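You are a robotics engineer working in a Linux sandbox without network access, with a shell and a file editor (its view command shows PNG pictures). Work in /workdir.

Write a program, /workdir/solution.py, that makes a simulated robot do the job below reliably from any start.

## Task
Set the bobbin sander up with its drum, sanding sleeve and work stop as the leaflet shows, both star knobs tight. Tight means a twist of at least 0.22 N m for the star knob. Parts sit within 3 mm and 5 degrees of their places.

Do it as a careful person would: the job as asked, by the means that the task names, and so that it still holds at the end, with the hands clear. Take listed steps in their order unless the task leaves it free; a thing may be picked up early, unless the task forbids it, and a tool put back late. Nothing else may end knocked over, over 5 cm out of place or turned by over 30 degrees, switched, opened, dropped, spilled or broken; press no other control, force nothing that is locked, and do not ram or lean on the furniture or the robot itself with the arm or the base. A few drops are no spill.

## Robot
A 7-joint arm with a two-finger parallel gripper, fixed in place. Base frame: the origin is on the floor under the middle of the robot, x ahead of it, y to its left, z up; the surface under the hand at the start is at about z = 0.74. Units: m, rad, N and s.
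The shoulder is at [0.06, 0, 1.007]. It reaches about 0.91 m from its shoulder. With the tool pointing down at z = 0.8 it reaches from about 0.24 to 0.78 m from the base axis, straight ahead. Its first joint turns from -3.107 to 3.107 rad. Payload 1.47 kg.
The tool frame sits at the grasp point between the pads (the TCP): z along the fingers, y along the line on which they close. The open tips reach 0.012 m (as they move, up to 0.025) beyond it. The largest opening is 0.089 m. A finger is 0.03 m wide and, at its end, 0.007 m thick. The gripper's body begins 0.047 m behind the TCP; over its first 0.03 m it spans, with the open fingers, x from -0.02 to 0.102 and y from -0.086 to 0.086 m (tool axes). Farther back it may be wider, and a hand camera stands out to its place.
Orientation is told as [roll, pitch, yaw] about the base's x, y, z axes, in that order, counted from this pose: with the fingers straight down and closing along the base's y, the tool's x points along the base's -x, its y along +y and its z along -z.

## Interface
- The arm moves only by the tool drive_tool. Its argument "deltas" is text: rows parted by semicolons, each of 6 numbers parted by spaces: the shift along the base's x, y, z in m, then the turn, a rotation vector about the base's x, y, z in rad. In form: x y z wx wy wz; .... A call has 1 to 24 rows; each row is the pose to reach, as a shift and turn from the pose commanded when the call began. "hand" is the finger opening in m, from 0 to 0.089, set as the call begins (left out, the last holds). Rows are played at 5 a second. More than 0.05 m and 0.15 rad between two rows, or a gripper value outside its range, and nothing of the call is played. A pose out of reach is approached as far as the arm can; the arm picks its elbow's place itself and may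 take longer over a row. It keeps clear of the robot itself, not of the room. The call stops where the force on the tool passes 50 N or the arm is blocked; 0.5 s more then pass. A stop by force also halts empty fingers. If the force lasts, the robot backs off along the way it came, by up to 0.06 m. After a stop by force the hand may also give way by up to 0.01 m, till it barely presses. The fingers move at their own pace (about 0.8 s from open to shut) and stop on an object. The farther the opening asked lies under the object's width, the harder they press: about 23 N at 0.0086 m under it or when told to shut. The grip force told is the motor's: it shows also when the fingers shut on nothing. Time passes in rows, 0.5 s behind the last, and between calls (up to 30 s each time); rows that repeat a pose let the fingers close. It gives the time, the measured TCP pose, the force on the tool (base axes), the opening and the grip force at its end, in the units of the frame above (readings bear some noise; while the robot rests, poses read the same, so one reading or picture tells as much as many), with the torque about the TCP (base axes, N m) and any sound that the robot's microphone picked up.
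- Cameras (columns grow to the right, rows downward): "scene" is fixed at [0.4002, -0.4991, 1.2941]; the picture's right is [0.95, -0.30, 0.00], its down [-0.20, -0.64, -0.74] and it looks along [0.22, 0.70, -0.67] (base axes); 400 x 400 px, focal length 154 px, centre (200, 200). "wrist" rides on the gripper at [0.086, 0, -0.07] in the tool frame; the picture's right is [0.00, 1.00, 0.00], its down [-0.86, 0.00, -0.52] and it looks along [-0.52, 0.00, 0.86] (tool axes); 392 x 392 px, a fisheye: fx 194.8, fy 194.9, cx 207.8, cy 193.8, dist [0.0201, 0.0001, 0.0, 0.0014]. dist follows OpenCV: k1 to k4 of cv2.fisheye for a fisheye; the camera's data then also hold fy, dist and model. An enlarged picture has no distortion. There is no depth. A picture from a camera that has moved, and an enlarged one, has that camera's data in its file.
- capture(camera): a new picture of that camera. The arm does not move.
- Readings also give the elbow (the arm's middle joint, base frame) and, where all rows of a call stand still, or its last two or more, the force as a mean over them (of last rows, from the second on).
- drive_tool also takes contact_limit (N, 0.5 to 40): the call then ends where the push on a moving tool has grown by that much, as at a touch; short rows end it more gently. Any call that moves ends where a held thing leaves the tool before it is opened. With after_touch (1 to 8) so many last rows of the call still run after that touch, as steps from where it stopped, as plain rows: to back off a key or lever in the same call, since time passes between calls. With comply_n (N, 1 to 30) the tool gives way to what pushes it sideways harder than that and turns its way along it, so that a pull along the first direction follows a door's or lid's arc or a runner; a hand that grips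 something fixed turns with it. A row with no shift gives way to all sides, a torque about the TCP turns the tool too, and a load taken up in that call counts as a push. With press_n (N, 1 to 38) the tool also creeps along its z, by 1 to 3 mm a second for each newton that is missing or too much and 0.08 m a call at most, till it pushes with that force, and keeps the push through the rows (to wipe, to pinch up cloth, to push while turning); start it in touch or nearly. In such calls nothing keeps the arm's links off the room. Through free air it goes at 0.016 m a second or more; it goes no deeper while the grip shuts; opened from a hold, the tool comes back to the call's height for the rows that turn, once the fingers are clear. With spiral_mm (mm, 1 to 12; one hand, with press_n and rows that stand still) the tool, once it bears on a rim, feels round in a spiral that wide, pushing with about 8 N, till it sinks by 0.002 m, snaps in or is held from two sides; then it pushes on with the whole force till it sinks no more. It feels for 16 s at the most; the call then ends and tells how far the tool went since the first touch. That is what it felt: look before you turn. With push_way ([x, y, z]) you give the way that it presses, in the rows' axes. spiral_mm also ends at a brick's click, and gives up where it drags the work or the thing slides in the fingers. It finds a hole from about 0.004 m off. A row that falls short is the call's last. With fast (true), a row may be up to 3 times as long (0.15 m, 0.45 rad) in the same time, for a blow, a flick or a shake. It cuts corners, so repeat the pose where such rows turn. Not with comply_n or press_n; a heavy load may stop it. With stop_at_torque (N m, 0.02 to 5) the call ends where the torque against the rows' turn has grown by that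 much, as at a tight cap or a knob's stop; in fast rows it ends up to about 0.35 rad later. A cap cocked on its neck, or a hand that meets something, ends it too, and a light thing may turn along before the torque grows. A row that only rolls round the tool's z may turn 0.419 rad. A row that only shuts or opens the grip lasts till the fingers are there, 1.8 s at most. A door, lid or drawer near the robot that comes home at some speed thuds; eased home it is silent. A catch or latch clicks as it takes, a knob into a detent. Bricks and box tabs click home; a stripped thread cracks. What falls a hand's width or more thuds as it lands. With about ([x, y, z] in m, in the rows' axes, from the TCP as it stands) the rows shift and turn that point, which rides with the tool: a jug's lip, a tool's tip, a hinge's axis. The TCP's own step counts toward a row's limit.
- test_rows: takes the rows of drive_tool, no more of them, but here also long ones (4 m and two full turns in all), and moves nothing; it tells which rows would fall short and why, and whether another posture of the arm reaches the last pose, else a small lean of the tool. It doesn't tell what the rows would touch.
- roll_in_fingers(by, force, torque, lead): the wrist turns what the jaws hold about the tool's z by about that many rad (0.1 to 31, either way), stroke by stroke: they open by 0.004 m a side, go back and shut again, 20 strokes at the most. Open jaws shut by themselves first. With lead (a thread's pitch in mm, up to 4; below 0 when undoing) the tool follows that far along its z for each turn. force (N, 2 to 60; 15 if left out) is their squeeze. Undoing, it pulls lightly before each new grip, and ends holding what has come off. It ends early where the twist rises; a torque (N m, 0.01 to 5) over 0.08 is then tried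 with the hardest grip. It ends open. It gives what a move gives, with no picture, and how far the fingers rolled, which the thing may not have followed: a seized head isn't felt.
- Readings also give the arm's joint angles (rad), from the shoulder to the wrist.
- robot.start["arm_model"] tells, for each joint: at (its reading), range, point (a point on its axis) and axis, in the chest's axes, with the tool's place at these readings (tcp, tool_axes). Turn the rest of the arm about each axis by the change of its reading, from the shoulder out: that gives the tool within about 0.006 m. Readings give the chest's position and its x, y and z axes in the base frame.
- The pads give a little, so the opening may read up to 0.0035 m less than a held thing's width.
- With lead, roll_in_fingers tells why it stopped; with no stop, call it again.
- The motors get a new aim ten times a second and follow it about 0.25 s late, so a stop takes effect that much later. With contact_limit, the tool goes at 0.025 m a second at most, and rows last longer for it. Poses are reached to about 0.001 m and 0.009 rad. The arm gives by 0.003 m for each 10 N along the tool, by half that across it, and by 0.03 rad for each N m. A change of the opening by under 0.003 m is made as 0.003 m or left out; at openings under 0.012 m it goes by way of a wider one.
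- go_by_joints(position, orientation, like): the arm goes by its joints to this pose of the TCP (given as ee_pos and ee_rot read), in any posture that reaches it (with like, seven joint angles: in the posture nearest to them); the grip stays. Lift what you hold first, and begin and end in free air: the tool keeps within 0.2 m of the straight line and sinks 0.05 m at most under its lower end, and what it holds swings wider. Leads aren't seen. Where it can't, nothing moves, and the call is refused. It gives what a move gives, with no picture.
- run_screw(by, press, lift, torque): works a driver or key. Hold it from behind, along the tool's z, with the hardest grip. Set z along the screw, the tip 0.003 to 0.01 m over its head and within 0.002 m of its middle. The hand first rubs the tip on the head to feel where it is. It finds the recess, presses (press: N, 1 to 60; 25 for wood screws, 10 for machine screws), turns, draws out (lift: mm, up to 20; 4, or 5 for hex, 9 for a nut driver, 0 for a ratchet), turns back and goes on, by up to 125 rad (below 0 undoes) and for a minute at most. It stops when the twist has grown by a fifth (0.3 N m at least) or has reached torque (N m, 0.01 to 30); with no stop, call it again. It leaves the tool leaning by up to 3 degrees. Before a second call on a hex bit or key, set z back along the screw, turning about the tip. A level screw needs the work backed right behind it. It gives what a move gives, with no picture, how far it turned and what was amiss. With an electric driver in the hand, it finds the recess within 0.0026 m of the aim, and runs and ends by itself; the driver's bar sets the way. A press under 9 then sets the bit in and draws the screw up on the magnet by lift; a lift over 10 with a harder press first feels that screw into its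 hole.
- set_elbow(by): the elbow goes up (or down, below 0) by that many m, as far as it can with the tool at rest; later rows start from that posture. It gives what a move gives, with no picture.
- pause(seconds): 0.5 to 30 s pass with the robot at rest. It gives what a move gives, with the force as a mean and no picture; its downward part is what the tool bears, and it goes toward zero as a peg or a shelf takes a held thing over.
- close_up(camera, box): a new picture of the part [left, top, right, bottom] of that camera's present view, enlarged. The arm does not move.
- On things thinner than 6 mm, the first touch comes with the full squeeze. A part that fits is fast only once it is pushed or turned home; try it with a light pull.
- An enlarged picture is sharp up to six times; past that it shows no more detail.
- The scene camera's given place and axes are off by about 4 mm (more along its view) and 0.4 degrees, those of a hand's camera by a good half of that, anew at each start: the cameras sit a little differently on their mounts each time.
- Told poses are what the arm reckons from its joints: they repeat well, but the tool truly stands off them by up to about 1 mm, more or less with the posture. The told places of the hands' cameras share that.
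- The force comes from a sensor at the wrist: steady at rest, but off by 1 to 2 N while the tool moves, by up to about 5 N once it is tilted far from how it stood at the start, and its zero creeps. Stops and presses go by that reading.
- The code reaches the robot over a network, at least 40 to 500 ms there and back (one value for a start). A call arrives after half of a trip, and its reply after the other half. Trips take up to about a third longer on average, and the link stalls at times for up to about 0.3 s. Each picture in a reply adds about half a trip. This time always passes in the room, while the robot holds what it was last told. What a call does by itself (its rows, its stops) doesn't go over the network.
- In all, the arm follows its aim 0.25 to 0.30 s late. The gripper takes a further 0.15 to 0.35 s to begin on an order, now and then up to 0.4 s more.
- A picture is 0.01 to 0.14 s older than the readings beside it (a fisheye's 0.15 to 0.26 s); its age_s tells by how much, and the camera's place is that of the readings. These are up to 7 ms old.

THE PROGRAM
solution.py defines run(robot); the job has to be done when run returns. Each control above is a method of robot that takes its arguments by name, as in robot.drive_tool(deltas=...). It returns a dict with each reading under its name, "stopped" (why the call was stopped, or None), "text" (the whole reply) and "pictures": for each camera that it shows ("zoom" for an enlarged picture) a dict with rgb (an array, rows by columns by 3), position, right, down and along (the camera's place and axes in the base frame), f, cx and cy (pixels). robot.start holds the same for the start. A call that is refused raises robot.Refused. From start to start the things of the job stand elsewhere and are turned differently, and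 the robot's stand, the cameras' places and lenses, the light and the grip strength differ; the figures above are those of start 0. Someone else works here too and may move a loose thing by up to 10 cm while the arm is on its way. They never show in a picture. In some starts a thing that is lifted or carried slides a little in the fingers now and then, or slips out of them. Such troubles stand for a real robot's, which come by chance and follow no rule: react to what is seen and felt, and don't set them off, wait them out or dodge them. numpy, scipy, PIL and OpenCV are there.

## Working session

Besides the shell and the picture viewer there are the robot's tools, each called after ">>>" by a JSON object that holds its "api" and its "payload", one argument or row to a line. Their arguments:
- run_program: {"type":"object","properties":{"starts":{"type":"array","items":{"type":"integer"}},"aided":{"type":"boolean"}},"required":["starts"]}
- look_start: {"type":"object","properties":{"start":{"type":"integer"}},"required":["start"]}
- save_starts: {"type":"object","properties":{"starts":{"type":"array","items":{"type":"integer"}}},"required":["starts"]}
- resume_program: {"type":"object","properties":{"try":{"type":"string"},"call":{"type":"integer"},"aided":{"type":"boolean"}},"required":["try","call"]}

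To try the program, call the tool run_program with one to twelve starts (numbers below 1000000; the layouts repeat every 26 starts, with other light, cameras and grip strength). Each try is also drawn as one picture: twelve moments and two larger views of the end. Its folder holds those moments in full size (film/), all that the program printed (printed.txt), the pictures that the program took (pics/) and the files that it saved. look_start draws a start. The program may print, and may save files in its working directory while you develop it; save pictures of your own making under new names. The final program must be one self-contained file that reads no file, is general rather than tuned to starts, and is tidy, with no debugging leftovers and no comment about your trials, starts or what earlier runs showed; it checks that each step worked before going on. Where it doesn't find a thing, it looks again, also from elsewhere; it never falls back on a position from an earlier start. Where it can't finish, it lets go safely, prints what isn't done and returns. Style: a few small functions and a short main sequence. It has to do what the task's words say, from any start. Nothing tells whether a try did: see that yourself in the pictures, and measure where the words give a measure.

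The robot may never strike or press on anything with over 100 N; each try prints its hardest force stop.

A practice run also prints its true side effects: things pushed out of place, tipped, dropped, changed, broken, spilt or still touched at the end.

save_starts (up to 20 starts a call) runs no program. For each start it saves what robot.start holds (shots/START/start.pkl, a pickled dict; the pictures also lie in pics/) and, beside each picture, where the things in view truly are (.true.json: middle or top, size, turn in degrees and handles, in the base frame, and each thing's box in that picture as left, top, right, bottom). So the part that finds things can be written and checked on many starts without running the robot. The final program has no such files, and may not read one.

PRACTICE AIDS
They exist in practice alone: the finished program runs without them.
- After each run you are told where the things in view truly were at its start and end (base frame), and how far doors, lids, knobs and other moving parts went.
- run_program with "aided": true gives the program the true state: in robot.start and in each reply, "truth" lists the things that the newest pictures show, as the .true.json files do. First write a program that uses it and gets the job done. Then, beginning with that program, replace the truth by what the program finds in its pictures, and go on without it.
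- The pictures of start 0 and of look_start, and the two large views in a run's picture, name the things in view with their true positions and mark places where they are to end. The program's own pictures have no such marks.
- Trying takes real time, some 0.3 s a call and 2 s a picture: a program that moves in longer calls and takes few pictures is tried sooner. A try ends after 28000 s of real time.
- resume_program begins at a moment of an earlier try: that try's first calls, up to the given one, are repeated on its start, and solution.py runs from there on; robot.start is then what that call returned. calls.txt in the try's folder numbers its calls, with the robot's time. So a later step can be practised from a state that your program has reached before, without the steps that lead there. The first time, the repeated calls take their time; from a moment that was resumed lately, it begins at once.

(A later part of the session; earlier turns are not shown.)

View /tmp/a.png

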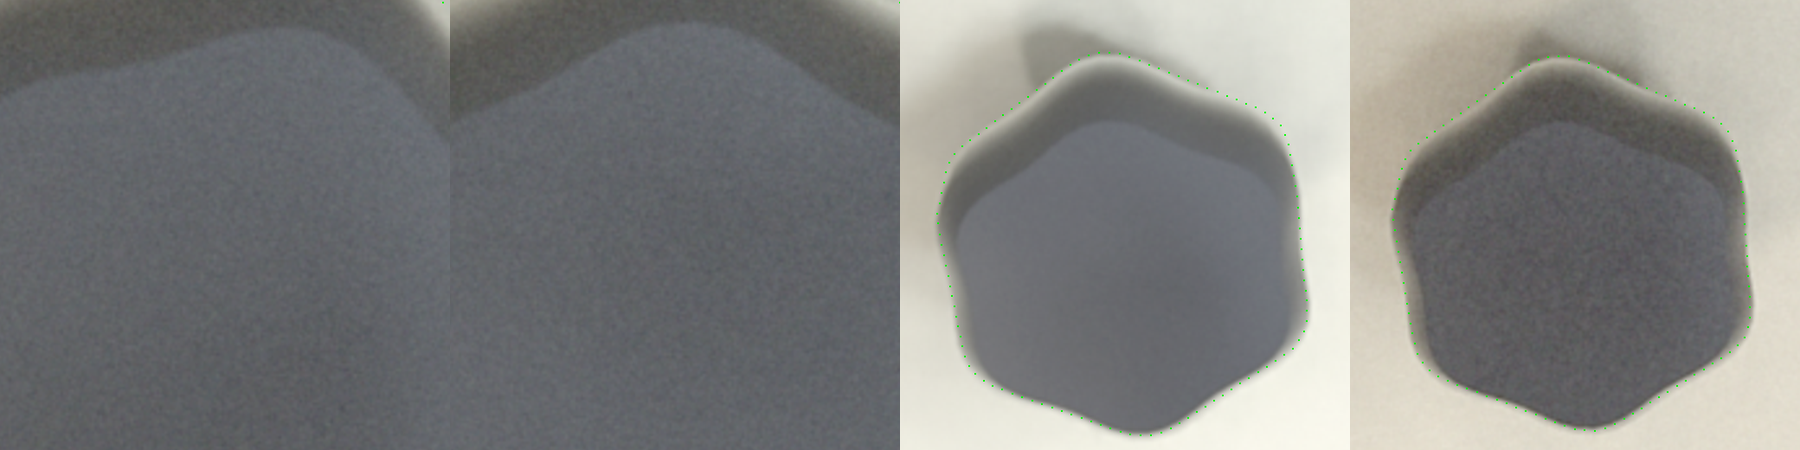

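```bash
cd /workdir && ls dev runs && cat dev/build.sh && cat dev/params.txt && wc -l dev/[a-z]_*.py && cat dev/a_core.py
```

```text
dev:
a_core.py
b_sander.py
base0.py
build.sh
c_parts.py
d_bench.py
dbg.py
e_moves.py
ex1.py
ex2.py
ex3.py
ex4.py
ex5.py
ex6.py
ex7.py
f_take.py
g_fit.py
lg
meas1.py
params.txt
show.py
sm
tl.py
tools.py
z_main.py

runs:
002_start1
003_start11
004_start11
005_start11
006_start0
006_start1
006_start10
006_start11
006_start2
006_start3
006_start4
006_start5
006_start6
006_start7
006_start8
006_start9
007_start0
008_start0
008_start1
009_start0
009_start1
010_start1
011_start1
012_start0
013_start0
014_start1
014_start2
014_start3
014_start4
015_start1
015_start2
015_start3
015_start4
016_start2
016_start3
016_start5
016_start6
017_start3
018_start3
019_start3
020_start10
020_start12
020_start13
020_start14
020_start15
020_start7
020_start8
020_start9
021_start9
#!/bin/bash
# build.sh [final] : joins the pieces into solution.py
cd /workdir/dev
if [ "$1" = final ]; then cat [a-y]_*.py z_main.py | grep -v '  #D$' > ../solution.py
else cat [a-y]_*.py dbg.py ${1:-z_main.py} > ../solution.py; fi
python3 -m pyflakes ../solution.py 2>/dev/null; python3 -m py_compile ../solution.py && wc -l ../solution.py
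RUN='020_start9';DONE=2;COUNT=1
  332 dev/a_core.py
  145 dev/b_sander.py
  143 dev/c_parts.py
  231 dev/d_bench.py
   95 dev/e_moves.py
  230 dev/f_take.py
  249 dev/g_fit.py
   17 dev/z_main.py
 1442 total
"""Sets up the bobbin sander in the leaflet's order, guided by the wrist camera and the force sensor."""
from collections import namedtuple
from contextlib import suppress
from functools import lru_cache
from itertools import product

import cv2
import numpy as np
from scipy.optimize import least_squares
from scipy.spatial.transform import Rotation

TABLE_Z = 0.74
SHOULDER = np.array([0.06, 0.0, 1.007])
DOWN = np.diag([-1.0, 1.0, -1.0])
UP = np.array([0.0, 0.0, 1.0])
OPEN = 0.089


class Trouble(Exception):
    """A step did not work out."""


# ---------------------------------------------------------------- geometry

def frame(position=(0, 0, 0), turn=(0, 0, 0)):
    """A pose as a 4 x 4 matrix, from a position and a rotation vector or matrix."""
    pose = np.eye(4)
    pose[:3, :3] = turn if np.ndim(turn) == 2 else Rotation.from_rotvec(turn).as_matrix()
    pose[:3, 3] = position
    return pose


def apply(pose, points):
    return np.asarray(points, float) @ pose[:3, :3].T + pose[:3, 3]


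def apply_all(poses, points):
    return np.einsum("kij,nj->kni", poses[:, :3, :3], points) + poses[:, None, :3, 3]


def inverse(pose):
    return np.linalg.inv(pose)


def shifted(pose, shift):
    return frame(shift) @ pose


def raised(pose, height):
    return shifted(pose, height * UP)


def nudged(pose, change):
    """A pose shifted and turned about its own origin by six numbers in the room's axes."""
    return frame(pose[:3, 3] + change[:3], Rotation.from_rotvec(change[3:]).as_matrix() @ pose[:3, :3])


def turn_between(start, goal):
    return Rotation.from_matrix(goal[:3, :3] @ start[:3, :3].T).as_rotvec()


def distance(one, other):
    return np.linalg.norm(one[:3, 3] - other[:3, 3])


def wrap(angle):
    return (angle + np.pi) % (2 * np.pi) - np.pi


def bearing(point):
    return np.arctan2(point[1] - SHOULDER[1], point[0] - SHOULDER[0])


def hand_pose(position, facing, lean=0.0, roll=0.0):
    """The tool pointing down with its camera on the side `facing`; the fingers lean to that side."""
    return frame(position, Rotation.from_euler("xyz", [roll, lean, facing + np.pi]).as_matrix() @ DOWN)


def arm_terms(pose):
    """A hand's pose as the arm has it: radius, bearing, height, facing counted from the bearing, lean and roll."""
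    roll, lean, yaw = Rotation.from_matrix(pose[:3, :3] @ DOWN).as_euler("xyz")
    angle = bearing(pose[:3, 3])
    return np.array([np.hypot(*(pose[:2, 3] - SHOULDER[:2])), angle, pose[2, 3], wrap(yaw + np.pi - angle), lean, roll])


def arm_pose(radius, angle, height, facing=0.0, lean=0.0, roll=0.0):
    position = (SHOULDER[0] + radius * np.cos(angle), SHOULDER[1] + radius * np.sin(angle), height)
    return hand_pose(position, angle + facing, lean, roll)


def circle(radius, z=0.0, count=48):
    angles = np.linspace(0, 2 * np.pi, count, endpoint=False)
    return np.c_[radius * np.cos(angles), radius * np.sin(angles), np.full(count, z)]


def grid(*axes):
    return np.stack(np.meshgrid(*axes, indexing="ij"), -1).reshape(-1, len(axes))


# ---------------------------------------------------------------- the hand's shape, in tool axes

def tip_reach(width):
    """How far the pads reach beyond the TCP; they swing forward on their links as they close."""
    return np.sqrt(0.055 ** 2 - (width / 2 - 0.009) ** 2) - 0.03


def hand_boxes(width):
    """The fingers and the gripper's body as boxes, each given by two corners."""
    tip, half = tip_reach(width), width / 2
    finger = np.array([[[-0.016, half, tip - 0.041], [0.016, half + 0.007, tip]],
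                       [[-0.009, half + 0.006, tip - 0.05], [0.009, half + 0.014, tip - 0.007]],
                       [[-0.014, half - 0.001, tip - 0.056], [0.014, half + 0.018, tip - 0.038]],
                       [[-0.014, 0.6 * half + 0.002, -0.06], [0.014, half + 0.018, tip - 0.056]],
                       [[-0.007, half, -0.085], [0.007, 0.06 + 0.3 * width, tip - 0.055]]])
    body = [[[-0.025, -0.053, -0.08], [0.025, 0.053, -0.047]], [[-0.036, -0.053, -0.15], [0.036, 0.053, -0.08]]]
    return np.concatenate([finger, np.sort(finger * (1, -1, 1), axis=1), body])


@lru_cache(maxsize=64)
def hand_points(*widths):
    """Points on the hand at these openings, on its camera and on the wrist behind it."""
    extras = [[[-0.053, -0.03, -0.12], [-0.03, 0.03, -0.082]], [[0.075, -0.018, -0.092], [0.108, 0.018, -0.057]],
              [[0.03, -0.012, -0.12], [0.08, 0.012, -0.085]], [[-0.042, -0.042, -0.26], [0.042, 0.042, -0.15]]]
    boxes = np.unique(np.concatenate([hand_boxes(width) for width in widths] + [extras]), axis=0)
    points = []
    for low, high in boxes:
        spacing = 0.008 if high[2] > -0.1 else 0.02
        block = grid(*(np.linspace(a, b, int((b - a) / spacing) + 2) for a, b in zip(low, high)))
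        points.append(block[np.any((block == low) | (block == high), axis=1)])
    return np.concatenate(points)


def joint_motions(model, reading):
    """For each joint, how a small turn of it shifts and turns all that lies beyond it, in the room's axes."""
    link, motions = frame(reading["chest position"]), []
    for point, axis, at, angle in zip(model["point"], model["axis"], model["at"], reading["joint angles"]):
        way = link[:3, :3] @ axis
        motions.append(np.r_[np.cross(apply(link, point), way), way])
        link = link @ frame(point, np.multiply(axis, angle - at)) @ inverse(frame(point))
    return np.array(motions)


def corrected(told, motions, zeros):
    """The true pose for one that the arm reckons from joints whose zeros are off."""
    return frame(*np.split(zeros @ motions, 2)) @ told


def wrist_of(pose):
    """Where the wrist joint lies: behind the flange and off the tool's axis, toward the shoulder."""
    flange = apply(pose, (0, 0, -0.247))
    aside = np.cross(pose[:3, 2], np.cross(SHOULDER - flange, pose[:3, 2]))
    return flange + 0.076 * aside / np.linalg.norm(aside)


def arm_points(pose, points):
    """Where these points of the hand lie in the room, along with the underside of the wrist."""
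    wrist = wrist_of(pose)
    return np.r_[apply(pose, points), wrist + circle(0.05, -0.035, 16), wrist + circle(0.025, -0.055, 8)]


def reach_margin(pose):
    """By how much the wrist stays short of the arm's full stretch."""
    return 0.6488 - np.linalg.norm(wrist_of(pose) - SHOULDER)


def body_margin(pose):
    """By how much the wrist stays clear of the robot's own body."""
    return np.hypot(*(wrist_of(pose) - SHOULDER)[:2]) - 0.155


def within_reach(pose):
    """The pose, drawn toward the shoulder if it is out of reach, and away from it if it is too near."""
    outward = (pose[:3, 3] - SHOULDER) * (1, 1, 0)
    while reach_margin(pose) < 0.004:
        pose = shifted(pose, -0.003 * outward)
    while body_margin(pose) < 0:
        pose = shifted(pose, 0.01 * outward)
    return pose


# ---------------------------------------------------------------- pictures

def lookup(image, pixels):
    """The values of an image at pixel positions of any shape; 0 outside it."""
    count = pixels.size // 2
    flat = np.zeros(((count // 4096 + 1) * 4096, 2), np.float32)
    flat[:count] = pixels.reshape(-1, 2) - 0.5
    values = cv2.remap(image, flat.reshape(-1, 4096, 2), None, cv2.INTER_LINEAR)
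    return values.reshape(len(flat), -1)[:count].reshape(pixels.shape[:-1] + image.shape[2:])


class View:
    """A picture of the wrist camera, with the camera's and the hand's poses."""

    def __init__(self, picture, arm):
        self.rgb = picture["rgb"].astype(np.float32)
        axes = np.array([picture["right"], picture["down"], picture["along"]]).T
        self.told = frame(picture["position"], Rotation.from_matrix(axes).as_matrix())
        self.told_hand, self.motions, self.width = arm.told, arm.motions, arm.width
        self.correct(arm.errors)
        self.focal = np.array([picture["f"], picture.get("fy", picture["f"])])
        self.centre = np.array([picture["cx"], picture["cy"]])
        self.dist = picture["dist"] if picture.get("model") == "fisheye" else None

    def correct(self, errors):
        """Allows for the errors of the joints' seven zeros and of the camera's mount."""
        self.hand = corrected(self.told_hand, self.motions, errors[:7])
        self.pose = corrected(self.told, self.motions, errors[:7]) @ frame(errors[7:10], errors[10:13])

    @property
    def eye(self):
        return self.pose[:3, 3]

    def project(self, points):
        local = (np.asarray(points, float) - self.eye) @ self.pose[:3, :3]
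        if self.dist is None:
            return local[..., :2] / np.maximum(local[..., 2:], 1e-4) * self.focal + self.centre
        across = np.hypot(local[..., 0], local[..., 1]) + 1e-12
        angle = np.arctan2(across, local[..., 2])
        bent = angle * np.polyval([*self.dist[::-1], 1], angle ** 2)
        return local[..., :2] * (bent / across)[..., None] * self.focal + self.centre

    def sample(self, image, points):
        return lookup(image, self.project(points))

    def shows(self, points):
        """Which points lie in the picture and clear of the hand's outline."""
        pixels = self.project(points)
        clear = np.all((pixels > 3) & (pixels < len(self.rgb) - 3), axis=-1)
        if self.dist is not None:
            clear &= np.linalg.norm(pixels - self.centre, axis=-1) < 1.05 * self.focal[0]
        eye = apply(inverse(self.hand), self.eye)
        rays = apply(inverse(self.hand), points) - eye + 1e-12
        for low, high in hand_boxes(self.width):
            near, far = (low - 0.001 - eye) / rays, (high + 0.001 - eye) / rays
            clear &= np.maximum(np.minimum(near, far).max(-1), 0) > np.maximum(near, far).min(-1)
        return clear


# ---------------------------------------------------------------- the arm

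class Arm:
    """The robot's controls in terms of poses, with the newest readings. While it holds a part, `load` is that part
    and `hold` the hand's pose in the part's frame."""

    def __init__(self, robot):
        self.robot = robot
        self.errors = np.zeros(13)
        self.load = self.hold = self.wide = None
        self.asked = OPEN
        self.read(robot.start)

    def read(self, reading):
        self.reading, self.width = reading, reading["grip_width"]
        self.told = frame(reading["ee_pos"], Rotation.from_euler("xyz", reading["ee_rot"]).as_matrix() @ DOWN)
        self.motions = joint_motions(self.robot.start["arm_model"], reading)

    @property
    def pose(self):
        return corrected(self.told, self.motions, self.errors[:7])

    @property
    def position(self):
        return self.pose[:3, 3]

    def call(self, control, **arguments):
        """Runs a control; tells why it was stopped, or None."""
        try:
            self.read(getattr(self.robot, control)(**arguments))
        except self.robot.Refused as refusal:
            raise Trouble(f"the robot refused a call: {refusal}")
        stopped = self.reading["stopped"]
        if self.load and (self.width < self.asked + 0.0012 or "left the tool" in (stopped or "")):
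            part, self.load = self.load, None
            raise Trouble(f"the {part.name} slipped out of the fingers")
        return stopped

    def drive(self, rows, **options):
        text = "; ".join(" ".join(f"{value:.5f}" for value in row) for row in rows)
        return self.call("drive_tool", deltas=text, **options)

    def follow(self, poses, step=0.035, **options):
        """Goes through these poses in straight lines; tells why it stopped short, or None."""
        path, last = [], self.pose
        for pose in poses:
            way = np.r_[pose[:3, 3] - last[:3, 3], turn_between(last, pose)]
            count = int(max(np.linalg.norm(way[:3]) / step, np.linalg.norm(way[3:]) / 0.13)) + 1
            path += [nudged(last, way * (row + 1) / count) for row in range(count)]
            last = pose
        while path:
            here = self.pose
            rows = [np.r_[pose[:3, 3] - here[:3, 3], turn_between(here, pose)] for pose in path[:20]]
            stopped = self.drive(rows, **options)
            if stopped or distance(self.pose, path[len(rows) - 1]) > 0.01:
                return stopped or "it fell short"
            path = path[20:]

    def move(self, goal, **options):
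        return self.follow([goal], **options)

    def go_home(self, angle):
        """Goes by the joints to a high pose at this bearing, in the arm's plain posture."""
        pose = arm_pose(0.42, angle, 1.1, lean=0.35)
        self.call("go_by_joints", position=pose[:3, 3].tolist(), like=[angle, -0.5, 0, 2.2, 0, 1.1, 0],
                  orientation=Rotation.from_matrix(pose[:3, :3] @ DOWN).as_euler("xyz").tolist())

    def set_fingers(self, width):
        self.load, self.asked = None, width
        self.drive([np.zeros(6)] * 6, hand=width)

    def rest(self):
        """Waits until the arm has come to rest."""
        for _ in range(6):
            before = self.pose
            self.call("pause", seconds=0.5)
            if distance(before, self.pose) < 0.00025 and np.linalg.norm(turn_between(before, self.pose)) < 0.0025:
                break

    def look(self):
        self.rest()
        self.wide = View(self.robot.capture(camera="wrist")["pictures"]["wrist"], self)
        return self.wide

    def zoom(self, points):
        """An enlarged picture of what the last look showed around these points."""
        pixels = self.wide.project(points)
        middle, half = (pixels.min(0) + pixels.max(0)) / 2, np.maximum(np.ptp(pixels, axis=0) / 2 + 4, 50)
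        box = np.clip(np.r_[middle - half, middle + half], 0, len(self.wide.rgb))
        picture = self.robot.close_up(camera="wrist", box=[int(round(edge)) for edge in box])
        return View(picture["pictures"]["zoom"], self)
```

```bash
cd /workdir && cat dev/b_sander.py dev/c_parts.py
```

```text
# ---------------------------------------------------------------- colours

def table_colour(view):
    """The usual colour of the table top in this view: the most common one within the arm's reach."""
    radius, angle = grid(np.arange(0.3, 0.75, 0.015), np.arange(-0.7, 1.4, 0.03)).T
    spots = np.c_[SHOULDER[0] + radius * np.cos(angle), radius * np.sin(angle), np.full(len(angle), TABLE_Z)]
    colours = view.sample(view.rgb, spots)
    colours = colours[colours.min(1) > 70]
    tint = np.log(colours[:, ::2] / colours[:, 1:2])
    votes = [np.sum(np.abs(tint - one).max(1) < 0.025) for one in tint[::8]]
    return np.median(colours[np.abs(tint - tint[::8][np.argmax(votes)]).max(1) < 0.035], axis=0)


def ramp(value, off, on):
    return np.clip((value - off) / (on - off), 0, 1)


def colour_map(view, table, colour):
    """How much each pixel looks like this colour, from 0 to 1, judged against the table's colour."""
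    logs = np.log(cv2.GaussianBlur(view.rgb, (0, 0), 0.6) / table + 0.03).astype(np.float32)
    light, red, blue = np.exp(logs[..., 1]), logs[..., 0] - logs[..., 1], logs[..., 2] - logs[..., 1]
    if colour == "green":
        return ramp(red, -0.18, -0.3)
    if colour == "plate":
        return ramp(blue - red, 0.1, 0.18) * ramp(light, 0.25, 0.35) * ramp(red, -0.3, -0.2)
    if colour == "red":
        return ramp(red, 0.4, 0.6) * ramp(blue, -0.14, -0.06)
    if colour == "brown":
        return ramp(red - blue, 0.14, 0.26) * ramp(light, 0.66, 0.52) * ramp(red, 0.7, 0.55)
    if colour == "wood":
        return ramp(red - blue, 0.14, 0.26) * ramp(light, 0.22, 0.36) * ramp(red, 0.36, 0.28)
    if colour == "black":
        return ramp(light - 0.8 * np.clip(blue, 0, 0.2), 0.56, 0.42) * ramp(np.abs(red + 0.03), 0.24, 0.16)
    if colour == "steel":
        return ramp(blue - red, -0.02, 0.05) * ramp(light, 0.2, 0.3) * ramp(red, -0.28, -0.18)
    if colour == "paper":
        return ramp(blue - red, 0.05, 0.11) * ramp(light, 0.7, 0.9)
    return ramp(np.abs(blue - red + 0.03), 0.14, 0.1) * ramp(light, 0.5, 0.65) * ramp(np.abs(red), 0.16, 0.1)


# ---------------------------------------------------------------- the sander
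# Its frame lies on the spindle's axis in the top of the plate, x to the back and y toward the stud.

PLATE_HEIGHT = 0.026
PLATE_HALF = np.array([0.11, 0.145])
PLATE = grid(*(np.linspace(-half, half, 9) for half in PLATE_HALF), [0.0])
SCREWS = grid([-0.098, 0.098], [-0.133, 0.133], [0.0])
HOLE_SPACING = 0.076
SPINDLE_TIP = np.array([0.0, 0.0, 0.101])
STUD_TIP = np.array([-HOLE_SPACING / 2, 0.1, 0.037])
PIN_TIP = np.array([HOLE_SPACING / 2, 0.1, 0.016])


def spot_sander(view, table):
    """The rough pose of the sander from its green well and grey plate; None if it is not in view."""
    green, plate = colour_map(view, table, "green"), colour_map(view, table, "plate")
    spots = grid(np.arange(-0.1, 0.9, 0.004), np.arange(-0.6, 0.8, 0.004), [TABLE_Z + PLATE_HEIGHT])
    well = np.r_[circle(0.02, count=8), circle(0.04, count=16)]
    score = (view.sample(green, spots[:, None] + well).mean(1)
             * view.sample(plate, spots[:, None] + circle(0.055, count=16)).mean(1))
    if score.max() < 0.3:
        return None
    centre = spots[score > 0.9 * score.max()].mean(0)
    rim = np.r_[grid([-1, 1], np.linspace(-1, 1, 15), [0]), grid(np.linspace(-1, 1, 11), [-1, 1], [0])]

    def match(pose):
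        inner, outer = (view.sample(plate, apply(pose, rim * np.r_[PLATE_HALF + gap, 0])).mean()
                        for gap in (-0.005, 0.008))
        return inner - outer

    return max((frame(centre, (bearing(centre) + yaw) * UP) for yaw in np.arange(-1.57, 1.57, 0.015)), key=match)


def find_screws(view, sander, reach=0.006):
    """The corner screws that the view shows near their expected places, as (screw, ray in camera axes)."""
    cell = 0.0004
    steps = np.arange(-17, 18) * cell
    disc = ramp(np.hypot(*np.meshgrid(steps, steps)), 0.0036, 0.0048).astype(np.float32)
    half = 17 + int(reach / cell)
    steps = np.arange(-half, half + 1) * cell
    found = []
    for screw in SCREWS:
        patch = view.sample(view.rgb, apply(sander, screw + grid(steps, steps, [0.0]))).mean(1)
        score = cv2.matchTemplate(patch.reshape(len(steps), -1), disc, cv2.TM_CCOEFF_NORMED)
        i, j = np.unravel_index(score.argmax(), score.shape)
        if score[i, j] > 0.72 and 0 < min(i, j) and max(i, j) < len(score) - 1:
            peak = np.array([i + summit(*score[i - 1:i + 2, j]), j + summit(*score[i, j - 1:j + 2])])
            spot = apply(sander, screw + np.r_[(peak - len(score) // 2) * cell, 0])
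            found.append((screw, apply(inverse(view.pose), spot)))
    return found


def summit(before, peak, after):
    """Where a parabola through three equally spaced values peaks, counted from the middle one."""
    return 0.5 * (before - after) / np.minimum(before - 2 * peak + after, -1e-9)


def screw_misses(camera, sander, screws):
    """By how many millimetres the camera's rays pass the screws."""
    misses = []
    for screw, ray in screws:
        local = apply(inverse(camera) @ sander, screw)
        misses.extend(1000 * np.cross(local, ray / np.linalg.norm(ray)))
    return misses


def calibrate(views, table):
    """Fits the errors of the arm and its camera, and the sander's pose, to the screws in several views; None if too
    few are seen."""
    guesses = [guess for guess in (spot_sander(view, table) for view in views[::2]) if guess is not None]
    rough = max(guesses, key=lambda guess: sum(len(find_screws(view, guess, 0.014)) for view in views))
    usual = np.r_[[0.002] * 7, [0.003] * 3, [0.008] * 3]

    def adopt(x):
        for view in views:
            view.correct(x[:13])
        return nudged(rough, np.r_[x[13:15], 0, 0, 0, x[15]])

    def misses(x, sightings):
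        sander = adopt(x)
        seen = [screw_misses(view.pose, sander, screws) for view, screws in zip(views, sightings)]
        return np.r_[np.concatenate(seen) / 0.3, x[:13] / usual]

    x = np.zeros(16)
    for reach in (0.014, 0.007, 0.004):
        sander = adopt(x)
        sightings = [find_screws(view, sander, reach) for view in views]
        if sum(len(screws) >= 2 for screws in sightings) < 4:
            return None
        x = least_squares(misses, x, x_scale=0.001, loss="soft_l1", args=(sightings,)).x
    return x[:13], adopt(x)


def sander_in(view, sander):
    """The sander's pose as one view has it, which takes out the arm's own errors in this posture."""
    screws = find_screws(view, sander)

    def misses(x):
        return np.r_[np.array(screw_misses(view.pose, nudged(sander, np.r_[x[:3], 0, 0, x[3]]), screws)) / 0.2,
                     x / (0.001, 0.001, 0.0005, 0.004)]

    x = least_squares(misses, np.zeros(4), x_scale=0.001, loss="soft_l1").x
    return nudged(sander, np.r_[x[:3], 0, 0, x[3]])


# ---------------------------------------------------------------- the parts
# A part's frame lies at its middle, with z up as it is fitted.

class Part:
    """A part's look: convex `pieces` give its outline, and `bores` are its holes, each by its two rims.
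    It looks the same after a turn by `period` (0 if it is round); `tilts` are the ways it can lie."""

    def __init__(self, name, count, colour, pieces, bores, period=0, tilts=(0,)):
        self.name, self.count, self.colour, self.pieces, self.bores = name, count, colour, pieces, bores
        self.period, self.tilts = period, tilts
        self.points = np.concatenate(pieces)
        self.half = np.abs(self.points).max(0)
        bulk = np.concatenate([self.points * (x, y, 1) for x, y in product((1, 0.66, 0.33, 0), (1, 0.5))])
        self.bulk = bulk[::len(bulk) // 400 * 2 + 1]


def turned(radius, half, chamfer):
    """The edges of a chamfered cylinder."""
    return np.concatenate([circle(radius - inset, side * (half - chamfer + inset), 72)
                           for inset in (0, chamfer) for side in (-1, 1)])


def bore(radius, half, x=0.0):
    return np.array([circle(radius, side * half) + (x, 0, 0) for side in (-1, 1)])


def star(scale, z):
    """The six-lobed outline of a knob's head."""
    points = circle(1.0, 0.0, 72)
    radius = 0.0188 + 0.0016 * np.cos(6 * np.arctan2(points[:, 1], points[:, 0]))
    return points * (scale * radius)[:, None] + z * UP


def oblong(half_x, half_y, z):
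    corners = np.array([[-1, -1], [1, -1], [1, 1], [-1, 1]]) * (half_x, half_y)
    return np.c_[corners, np.full(4, z)]


WASHER = Part("washer", 2, "steel", [turned(0.0266, 0.003, 0.0004)], [bore(0.0068, 0.0026)])
RING = Part("throat ring", 1, "red", [turned(0.0458, 0.004, 0.0008)], [bore(0.029, 0.0032)])
SUNK_RING = Part("throat ring", 1, "red", [circle(0.0467, 0.004)], RING.bores)
DRUM = Part("rubber drum", 1, "black", [turned(0.024, 0.045, 0.0015)], [bore(0.007, 0.0438)], 0, (0, np.pi / 2))
SLEEVE = Part("sanding sleeve", 1, "brown", [turned(0.027, 0.0448, 0.0)], [bore(0.025, 0.0448)], 0, (0, np.pi / 2))
KNOB = Part("star knob", 2, "black",
            [np.r_[star(0.91, 0.0135), star(1, 0.011), star(1, 0.002), star(0.88, -0.001)],
             np.r_[circle(0.0105, -0.0135), circle(0.0105, -0.001)]], [], np.pi / 3, (0, 1.13))
STOP = Part("work stop", 1, "wood", [np.r_[oblong(0.07, 0.019, -0.011), oblong(0.07, 0.019, 0.011)]],
            [bore(0.0045, 0.011, side * HOLE_SPACING / 2) for side in (-1, 1)], np.pi)


# ---------------------------------------------------------------- fitting a part to a picture

def along_polygon(view, pose, corners, spacing):
    """Points about `spacing` pixels apart on a closed polygon, and its outward normals in the picture."""
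    closed = np.r_[corners, corners[:1]]
    run = np.r_[0, np.cumsum(np.linalg.norm(np.diff(view.project(apply(pose, closed)), axis=0), axis=1))]
    marks = np.linspace(0, run[-1], int(np.clip(run[-1] / spacing, 8, 160)), endpoint=False)
    points, ahead = (np.stack([np.interp(at, run, axis) for axis in closed.T], 1) for at in (marks, marks + 0.2))
    way = view.project(apply(pose, ahead)) - view.project(apply(pose, points))
    return points, np.c_[way[:, 1], -way[:, 0]] / (np.linalg.norm(way, axis=1, keepdims=True) + 1e-12)


def depth_in(view, pose, shape, points):
    """How many pixels these points lie within the outline of a convex shape, both in a part's frame."""
    outline = cv2.convexHull(view.project(apply(pose, shape)).astype(np.float32))
    return np.array([cv2.pointPolygonTest(outline, tuple(pixel), True) for pixel in view.project(apply(pose, points))])


def contour(view, part, pose):
    """The edges that a part in this pose would show: points in its frame, and normals in the picture."""
    spacing = 2 if view.dist is not None else 4
    curves = []
    for piece in part.pieces:
        order = cv2.convexHull(view.project(apply(pose, piece)).astype(np.float32), returnPoints=False)[:, 0]
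        points, normals = along_polygon(view, pose, piece[order], spacing)
        free = np.all([(depth_in(view, pose, other, points) < -1) | (other is piece) for other in part.pieces], axis=0)
        curves.append((points[free], normals[free]))
    for rims in part.bores:
        near, far = rims if apply(inverse(pose), view.eye)[2] < 0 else rims[::-1]
        edges = [along_polygon(view, pose, rim, spacing) for rim in (near, far)]
        through = [depth_in(view, pose, other, points) > 0 for other, (points, _) in zip((far, near), edges)]
        if np.concatenate(through).mean() > 0.3:
            curves += [(points[free], normals[free]) for (points, normals), free in zip(edges, through)]
        elif apply(inverse(pose), view.eye)[2] / near[0, 2] > 1.5:
            curves.append(edges[0])
    points, normals = (np.concatenate(column) for column in zip(*curves))
    keep = view.shows(apply(pose, points))
    return points[keep], normals[keep]


def edge_strength(image, pixels, normals, stride):
    """The colour change across each point, relative to the brightness there."""
    outer, inner = (lookup(image, pixels + side * stride * normals) for side in (1, -1))
    return np.linalg.norm(outer - inner, axis=-1) / (np.linalg.norm(outer + inner, axis=-1) / 2 + 60)


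def nearest_edges(image, pixels, normals, reach):
    """How far along each normal the clearest nearby edge lies, in pixels, and how clear it is from 0 to 1."""
    offsets = np.arange(-reach - 0.5, reach + 0.6, 0.5)
    line = pixels[:, None] + normals[:, None] * offsets[:, None]
    slope = np.linalg.norm(lookup(image, line + normals[:, None]) - lookup(image, line - normals[:, None]), axis=-1)
    peaks = (slope[:, 1:-1] >= slope[:, :-2]) & (slope[:, 1:-1] > slope[:, 2:])
    merit = np.sqrt(slope[:, 1:-1]) * peaks * np.exp(-0.5 * (offsets[1:-1] / reach) ** 2)
    best, row = merit.argmax(1) + 1, np.arange(len(pixels))
    offset = offsets[best] + 0.5 * np.clip(summit(*(slope[row, best + k] for k in (-1, 0, 1))), -1, 1)
    clear = ramp(edge_strength(image, pixels + normals * offset[:, None], normals, 1.5), 0.03, 0.12)
    return offset, clear * peaks.any(1)


def best_match(view, part, poses):
    """Of several nearby poses, the one whose contour lies best on the picture's edges."""
    points, normals = contour(view, part, poses[len(poses) // 2])
    if len(points) < 10:
        return poses[len(poses) // 2]
    stride = 1.2 if view.dist is not None else 2.5
    image = cv2.GaussianBlur(view.rgb, (0, 0), 0.6 * stride)
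    pixels = view.project(apply_all(poses, points))
    return poses[np.tanh(edge_strength(image, pixels, normals, stride) / 0.2).mean(1).argmax()]


def refine(view, part, pose, doubt, anchor=None):
    """Fits a pose to the picture's edges. `doubt` tells how far it may be from `anchor`: three shifts and three
    turns in the room's axes. Gives the pose and the share of its contour that lies on edges."""
    anchor = pose if anchor is None else anchor
    image = cv2.GaussianBlur(view.rgb, (0, 0), 0.8)
    for reach in (3, 2, 2, 1.5) if view.dist is not None else (8, 6, 4, 3, 2):
        points, normals = contour(view, part, pose)
        if len(points) < 10:
            return pose, 0.0
        pixels = view.project(apply(pose, points))
        offset, clear = nearest_edges(image, pixels, normals, reach)
        slopes = np.stack([np.sum((view.project(apply(nudged(pose, 1e-5 * axis), points)) - pixels) * normals, 1)
                           for axis in np.eye(6)], 1) / 1e-5
        strayed = np.r_[pose[:3, 3] - anchor[:3, 3], turn_between(anchor, pose)]
        change = np.zeros(6)
        for _ in range(4):
            weight = 0.3 * clear / (1 + ((offset - slopes @ change) / (0.3 * reach)) ** 2)
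            change = np.linalg.solve(slopes.T @ (slopes * weight[:, None]) + np.diag(np.power(doubt, -2.0)),
                                     slopes.T @ (weight * offset) - strayed / np.square(doubt))
        pose = nudged(pose, change)
    return pose, float(np.mean(clear * (np.abs(offset - slopes @ change) < 0.6 * reach)))
```

```bash
cd /workdir && cat dev/d_bench.py dev/e_moves.py
```

```text
# ---------------------------------------------------------------- finding things on the bench

CELL = 0.002
MAP_CORNER = np.array([-0.2, -0.7])
MAP_SHAPE = (850, 700)
SPOTS = grid(*(low + np.arange(0, count, 2) * CELL for low, count in zip(MAP_CORNER, MAP_SHAPE[::-1])), [TABLE_Z])
RACK_HEIGHT = 0.022
BOARD = ([oblong(0.078, 0.0875, 0.012)] + [circle(0.012) + (x, -0.0545, RACK_HEIGHT) for x in (-0.044, 0.044)]
         + [oblong(0.004, 0.042, RACK_HEIGHT) + (x, 0.042, 0) for x in (-0.024, 0.024)])
LEAFLET_SLOPE = np.array([0.186, 0.0, 0.265])
LEAFLET_HALF = np.array([0.0, 0.21, 0.0])
LOOSE = (RING, STOP, SLEEVE, DRUM, KNOB, WASHER)

Thing = namedtuple("Thing", "part pose")


def cells(points):
    """Where points lie on the maps of the bench, as pixel positions."""
    return (np.asarray(points)[..., :2] - MAP_CORNER) / CELL + 0.5


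def paint(image, pixels, value):
    """Fills the convex outline of some pixel positions."""
    outline = cv2.convexHull(np.clip(pixels - 0.5, -5000, 5000).astype(np.float32))
    cv2.fillConvexPoly(image, np.round(outline).astype(np.int32), float(value))


def table_top(views, table):
    """A map of the table top: the outline of the largest stretch of its colour."""
    seen = np.max([view.sample(colour_map(view, table, "table"), SPOTS) * view.shows(SPOTS) for view in views], 0)
    seen = cv2.erode((seen > 0.5).astype(np.uint8).reshape(-1, MAP_SHAPE[0] // 2), np.ones((5, 5), np.uint8))
    labels = cv2.connectedComponents(seen)[1].ravel()
    top = np.zeros(MAP_SHAPE, np.float32)
    paint(top, cells(SPOTS[labels == np.bincount(labels)[1:].argmax() + 1]), 1)
    return top


def leaflet_face(heights, sides):
    """Points on the leaflet, by shares of its slope and of its half width."""
    return grid(heights, sides) @ [LEAFLET_SLOPE, LEAFLET_HALF]


def find_leaflet(views, table, sander):
    """The pose of the middle of the leaflet's lower edge, which stands somewhere behind the sander."""
    heights, sides = np.linspace(0.04, 0.7, 10), np.linspace(-0.95, 0.95, 15)
    inner = np.r_[leaflet_face([0.03], sides), leaflet_face(heights, [-0.96, 0.96]), leaflet_face([0.2, 0.5], sides)]
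    outer = np.r_[leaflet_face([-0.03, -0.1], sides), leaflet_face(heights, [-1.06, 1.06])]
    papers = [colour_map(view, table, "paper") for view in views]
    for view, paper in zip(views, papers):
        paint(paper, view.project(apply(sander, PLATE)), 0)
    best = np.array([0.2, 0.0, 0.0])
    for spans in ((0.1, 0.2, 0.5), (0.02, 0.04, 0.1), (0.005, 0.01, 0.02)):
        tries = best + grid(*(np.linspace(-span, span, 13) for span in spans))
        poses = np.array([sander @ frame((x, y, -PLATE_HEIGHT), yaw * UP) for x, y, yaw in tries])
        score = sum(view.sample(paper, apply_all(poses, inner)).sum(1) - view.sample(paper, apply_all(poses, outer)).sum(1)
                    for view, paper in zip(views, papers))
        best = tries[score.argmax()]
    return poses[score.argmax()]


def find_board(things):
    """The pose of the parts board, if the ring and the washers are seen at their places on it; else None."""
    rings, washers = ([pose[:2, 3] for part, pose in things if part is kind] for kind in (RING, WASHER))
    if len(rings) + len(washers) < 3:
        return None
    way = rings[0] - np.mean(washers, axis=0)
    if abs(np.hypot(*way) - 0.0975) > 0.008 or abs(np.hypot(*np.subtract(*washers)) - 0.088) > 0.008:
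        return None
    return frame((*(rings[0] - 0.44 * way), TABLE_Z), np.arctan2(-way[0], way[1]) * UP)


def rest_turns(part):
    """The ways in which a part can be turned when it rests on a level surface."""
    for tilt in part.tilts:
        span = part.period if tilt == 0 else 2 * np.pi if part is KNOB else np.pi
        for yaw in np.arange(0, span - 0.01, 0.1 if part is STOP else 0.2) if span else [0]:
            yield Rotation.from_euler("zyz", [part.period / 2 if tilt else 0, tilt, yaw]).as_matrix()


def outline_score(view, likeness, corners):
    """For each set of corners: the share of its outline that lies on an edge with the part's colour inside."""
    pixels = view.project(corners)
    outline = np.take_along_axis(pixels, (pixels @ circle(1, count=16)[:, :2].T).argmax(1)[..., None], 1)
    sides = np.roll(outline, -1, 1) - outline
    lengths = np.linalg.norm(sides, axis=-1) + 1e-9
    marks = outline[:, :, None] + sides[:, :, None] * np.array([0.17, 0.5, 0.83])[:, None]
    stride = np.maximum(1.5, 0.003 * view.focal[0] / np.linalg.norm(corners[:, 0] - view.eye, axis=1))
    normals = (sides[..., ::-1] * (1, -1) / lengths[..., None] * stride[:, None, None])[:, :, None]
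    merit = lookup(likeness, marks - normals) * np.tanh(edge_strength(view.rgb, marks, normals, 1) / 0.12)
    merit *= 1 - 0.4 * lookup(likeness, marks + normals)
    return np.average(merit.mean(2), axis=1, weights=lengths)


def in_sight(view, points, slant=1.2):
    """Which points a wide view shows near and steeply enough for finding a part there."""
    rays = points - view.eye
    return view.shows(points) & (np.hypot(rays[..., 0], rays[..., 1]) < -slant * rays[..., 2])


def along_sight(view, pose, heights):
    """The poses that lie on one line of sight with this one, at the given heights."""
    ray = pose[:3, 3] - view.eye
    return np.array([shifted(pose, ray * (height - pose[2, 3]) / ray[2]) for height in heights])


def best_rest(view, likeness, part, supports):
    """The resting pose of a part that suits the picture best, and its score; `supports` are the spots to try."""
    blobs = np.zeros(likeness.shape, np.uint8)
    cv2.drawContours(blobs, cv2.findContours((likeness > 0.4).astype(np.uint8), cv2.RETR_EXTERNAL,
                                             cv2.CHAIN_APPROX_SIMPLE)[0], -1, 1, -1)
    corners = part.points[::max(1, len(part.points) // 50)]
    best, found, trials = 0.0, None, {}
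    for turn in rest_turns(part):
        height = round(-(part.points @ turn[2]).min(), 4)
        if height not in trials:
            spots = supports + height * UP
            spots = spots[view.sample(blobs, spots) > 0]
            trials[height] = spots[in_sight(view, spots, 1.2 if turn[2, 2] > 0.99 else 1.0)]
        spots = trials[height]
        spots = spots[view.sample(blobs, spots[:, None] + 0.5 * corners[::3] @ turn.T).mean(1) > 0.8]
        if len(spots):
            scores = outline_score(view, likeness, spots[:, None] + corners @ turn.T)
            if scores.max() > best:
                best, found = scores.max(), frame(spots[scores.argmax()], turn)
    return found, best


def resting_doubt(part, pose, height):
    """How unsure the pose of a resting part is: it may shift and turn on its surface."""
    return np.array([0.004, 0.004, height, 0.003, 0.003, 0.15 if part.period or abs(pose[2, 2]) < 0.95 else 1e-4])


def settle(view, part, pose):
    """Fits a resting part to a picture; a flat one may also lie on pegs or rails."""
    doubt = resting_doubt(part, pose, 0.004 if part in (WASHER, RING) else 0.0005)
    if part in (WASHER, RING) and view.dist is not None:
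        pose = refine(view, part, pose, doubt)[0]
        pose = best_match(view, part, along_sight(view, pose, TABLE_Z + np.arange(0.003, 0.034, 0.002)))
    if part is KNOB:
        pose = refine(view, part, pose, doubt)[0]
        fits = [refine(view, part, pose @ frame(turn=yaw * UP), doubt) for yaw in (-0.35, 0, 0.35)]
        return max(fits, key=lambda fit: fit[1])
    return refine(view, part, pose, doubt)


def leaning(views, part, pose):
    """The best fit to these pictures of a part that leans on something."""
    fits = []
    for turn in np.r_[[(0, 0, 0)], circle(0.25, count=8)]:
        fit = nudged(pose, np.r_[0, 0, 0, turn]), 0
        for view in views:
            fit = refine(view, part, fit[0], np.array([0.008, 0.008, 0.008, 0.15, 0.15, 0.15]))
        fits.append(fit)
    return max(fits, key=lambda fit: fit[1])


class Bench:
    """What is known about the table and all that stands on it."""

    def __init__(self, table, sander, views):
        self.table, self.sander = table, sander
        self.top = table_top(views, table)
        self.leaflet = find_leaflet(views, table, sander)
        self.board = None
        self.loose, self.fitted, self.failed_grips = [], [], []

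    def supports(self, part):
        """The spots on which a part may rest: on the plate, on the table or, if flat, on the parts board."""
        spots = SPOTS[lookup(self.top, cells(SPOTS)) > 0]
        on_plate = np.all(np.abs(apply(inverse(self.sander), spots)[:, :2]) < PLATE_HALF, axis=1)
        levels = (0, RACK_HEIGHT) if part in (WASHER, RING) else (0,)
        return np.concatenate([spots[on_plate] + PLATE_HEIGHT * UP] + [spots[~on_plate] + z * UP for z in levels])

    def spot(self, view):
        """The loose parts that a wide view shows."""
        free = np.ones(view.rgb.shape[:2], np.float32)
        paint(free, view.project(apply(self.leaflet, leaflet_face(np.linspace(0, 1, 9), np.linspace(-1, 1, 15)))), 0)
        for part, pose in self.fitted:
            paint(free, view.project(apply(pose, part.points)), 0)
        found = []
        for part in LOOSE:
            likeness, supports = colour_map(view, self.table, part.colour), self.supports(part)
            for _ in range(self.left(part)):
                pose, score = best_rest(view, likeness * free, part, supports)
                if score < 0.5:
                    break
                pose, quality = settle(view, part, pose)
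                sure = bool(quality > 0.45 and score + quality > (1.4 if part is KNOB else 1.15))
                L("    spot", part.name, pose[:3, 3], round(pose[2, 2], 2), round(score, 2), round(quality, 2), sure)  #D
                paint(free if sure else likeness, view.project(apply(pose, part.points)), 0)
                found += [Thing(part, pose)] * sure
        return found

    def update(self, view):
        """Takes in what a wide view shows, and gives that; what it does not show is remembered."""
        seen = self.spot(view)
        board = find_board(seen)
        self.board = self.board if board is None else board
        unseen = [old for old in self.loose
                  if not any(new.part is old.part and distance(new.pose, old.pose) < 0.04 for new in seen)]
        known = seen + sorted(unseen, key=lambda thing: in_sight(view, thing.pose[:3, 3]))
        self.loose = [thing for part in LOOSE for thing in [one for one in known if one.part is part][:self.left(part)]]
        return seen

    def left(self, part):
        return part.count - sum(thing.part is part for thing in self.fitted)

    def forget(self, thing):
        self.loose = [other for other in self.loose if other.part is not thing.part
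                      or distance(other.pose, thing.pose) > 0.03]

    def others(self, thing):
        """All parts but this one."""
        return [other for other in self.loose + self.fitted if distance(other.pose, thing.pose) > 0.015]

    def clearance(self, things):
        """A map of how far each spot of the bare table lies from its edge and from all that stands on it."""
        bare = (self.relief(things) < TABLE_Z + 0.001) & (self.top > 0)
        return CELL * cv2.distanceTransform(bare.astype(np.uint8), cv2.DIST_L2, 5)

    def relief(self, things):
        """A map of heights: the table, the sander, the leaflet, the parts board and these things."""
        posts = [circle(radius) + tip for radius, tip in ((0.0065, SPINDLE_TIP), (0.004, STUD_TIP), (0.004, PIN_TIP))]
        shapes = [apply(self.sander, points) for points in [PLATE] + posts]
        shapes += [apply(self.leaflet, leaflet_face([low, low + 0.05], [-1.04, 1.04])) for low in np.arange(0, 1, 0.05)]
        shapes += [apply(self.board, points) for points in BOARD if self.board is not None]
        shapes += [apply(pose, part.points) for part, pose in things]
        heights = np.full(MAP_SHAPE, TABLE_Z, np.float32)
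        for points in sorted(shapes, key=lambda points: points[:, 2].max()):
            paint(heights, cells(points), points[:, 2].max())
        return heights


# ---------------------------------------------------------------- keeping clear

FREE_HEIGHT = TABLE_Z + 0.105


def widened(heights, gap):
    """A map of heights with all that stands on the table made wider by `gap`."""
    size = 2 * round(gap / CELL) + 1
    return cv2.dilate(heights, cv2.getStructuringElement(cv2.MORPH_ELLIPSE, (size, size)))


def heights_at(heights, points):
    column, row = np.clip(cells(points).astype(int), 0, np.array(MAP_SHAPE[::-1]) - 1).T
    return heights[row, column]


def headroom(heights, points):
    """How far the lowest of these points lies above a map of heights."""
    return (points[:, 2] - heights_at(heights, points)).min()


class Room:
    """Judges poses of the hand by the arm's reach and by the room that they leave to what stands above `floor`."""

    def __init__(self, heights, floor=TABLE_Z):
        self.heights, self.tight = heights, widened(heights, 0.002)
        self.layers = [widened(heights, gap) + gap * (widened(heights, gap) > floor + 0.003)
                       for gap in (0.006, 0.012, 0.02)]

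    def strain(self, pose, points):
        """0 for an easy pose, more for an awkward one, and infinite for one that cannot be taken."""
        facing, outer, inner = arm_terms(pose)[3], reach_margin(pose), body_margin(pose)
        if min(outer, inner) < 0.004 or abs(facing) > 2.6 or pose[2, 2] > -0.55:
            return np.inf
        points = arm_points(pose, points)
        if headroom(self.tight, points) < 0.0005:
            return np.inf
        cramped = sum(cost for cost, layer in zip((2, 1, 0.3), self.layers) if headroom(layer, points) < 0)
        return cramped + 0.2 * facing ** 2 + ramp(outer, 0.02, 0.004) + ramp(inner, 0.075, 0.004)

    def best(self, choices):
        """Of (cost, pose, points, anything more), the one of least cost and strain; None if none can be taken."""
        best, least = None, np.inf
        for choice in sorted(choices, key=lambda choice: choice[0]):
            if choice[0] >= least:
                break
            total = choice[0] + self.strain(*choice[1:3])
            if total < least:
                best, least = choice, total
        return best


def route(start, goal, points, heights, low):
    """Poses that lead round the arm's base from start to goal, with the points above the map of heights.
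    A `low` route rises no earlier than it has to."""
    first, last = arm_terms(start), arm_terms(goal)
    count = int(np.linalg.norm((last - first) / (0.018, 0.018 / max(first[0], last[0]), 0.1, 0.1, 0.1, 0.1))) + 2
    routes = []
    for bow in (0, 0.04, 0.08, 0.12) if count > 8 else (0,):
        terms = np.linspace(first, last, count)
        terms[:, 0] -= np.clip(terms[:, 0] - 0.38, 0, bow * np.sqrt(np.abs(np.sin(np.linspace(0, np.pi, count)))))
        if low:
            terms[1:-1, 2] = min(first[2], last[2])
        needed = np.array([term[2] - min(0, headroom(heights, arm_points(arm_pose(*term), points))) for term in terms])
        terms[:, 2] = np.max([needed, np.r_[needed[0], needed[:-1]], np.r_[needed[1:], needed[-1]]], axis=0)
        cost = terms[:, 2].mean() + 0.15 * bow
        routes.append((cost, [within_reach(arm_pose(*term)) for term in terms]))
    return min(routes, key=lambda choice: choice[0])[1]


def fly(arm, heights, goal):
    """Lifts and opens the empty hand and takes it to a pose, above the height of all loose parts, since they may
    have been moved. Tells why it stopped short, or None."""
    poses = route(arm.pose, goal, hand_points(arm.width, OPEN), np.maximum(heights, FREE_HEIGHT), False)
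    stopped = arm.width < OPEN - 0.003 and arm.move(poses[0])
    return stopped or arm.follow(poses + [goal], hand=OPEN)


def travel(arm, bench, goal):
    """Takes the hand to a pose in free air. A held part is carried slowly and low, so that it can't fall far.
    With the hand empty, an arm whose joints have wound up goes by way of its home pose."""
    heights = widened(bench.relief(bench.loose + bench.fitted), 0.016) + 0.012
    if arm.load:
        points = np.r_[hand_points(arm.width), apply(inverse(arm.hold), arm.load.bulk)]
        stopped = arm.follow(route(arm.pose, goal, points, heights, True) + [goal], contact_limit=10)
    else:
        if max(abs(arm.reading["joint angles"][joint]) for joint in (2, 4)) > 1.1:
            fly(arm, heights, arm_pose(0.45, bearing(arm.position), 1.1, lean=0.7))
            if arm.position[2] > 1.0:
                arm.go_home(bearing(arm.position))
        stopped = fly(arm, heights, goal)
    if stopped:
        raise Trouble(f"the arm stopped on its way: {stopped}")
```

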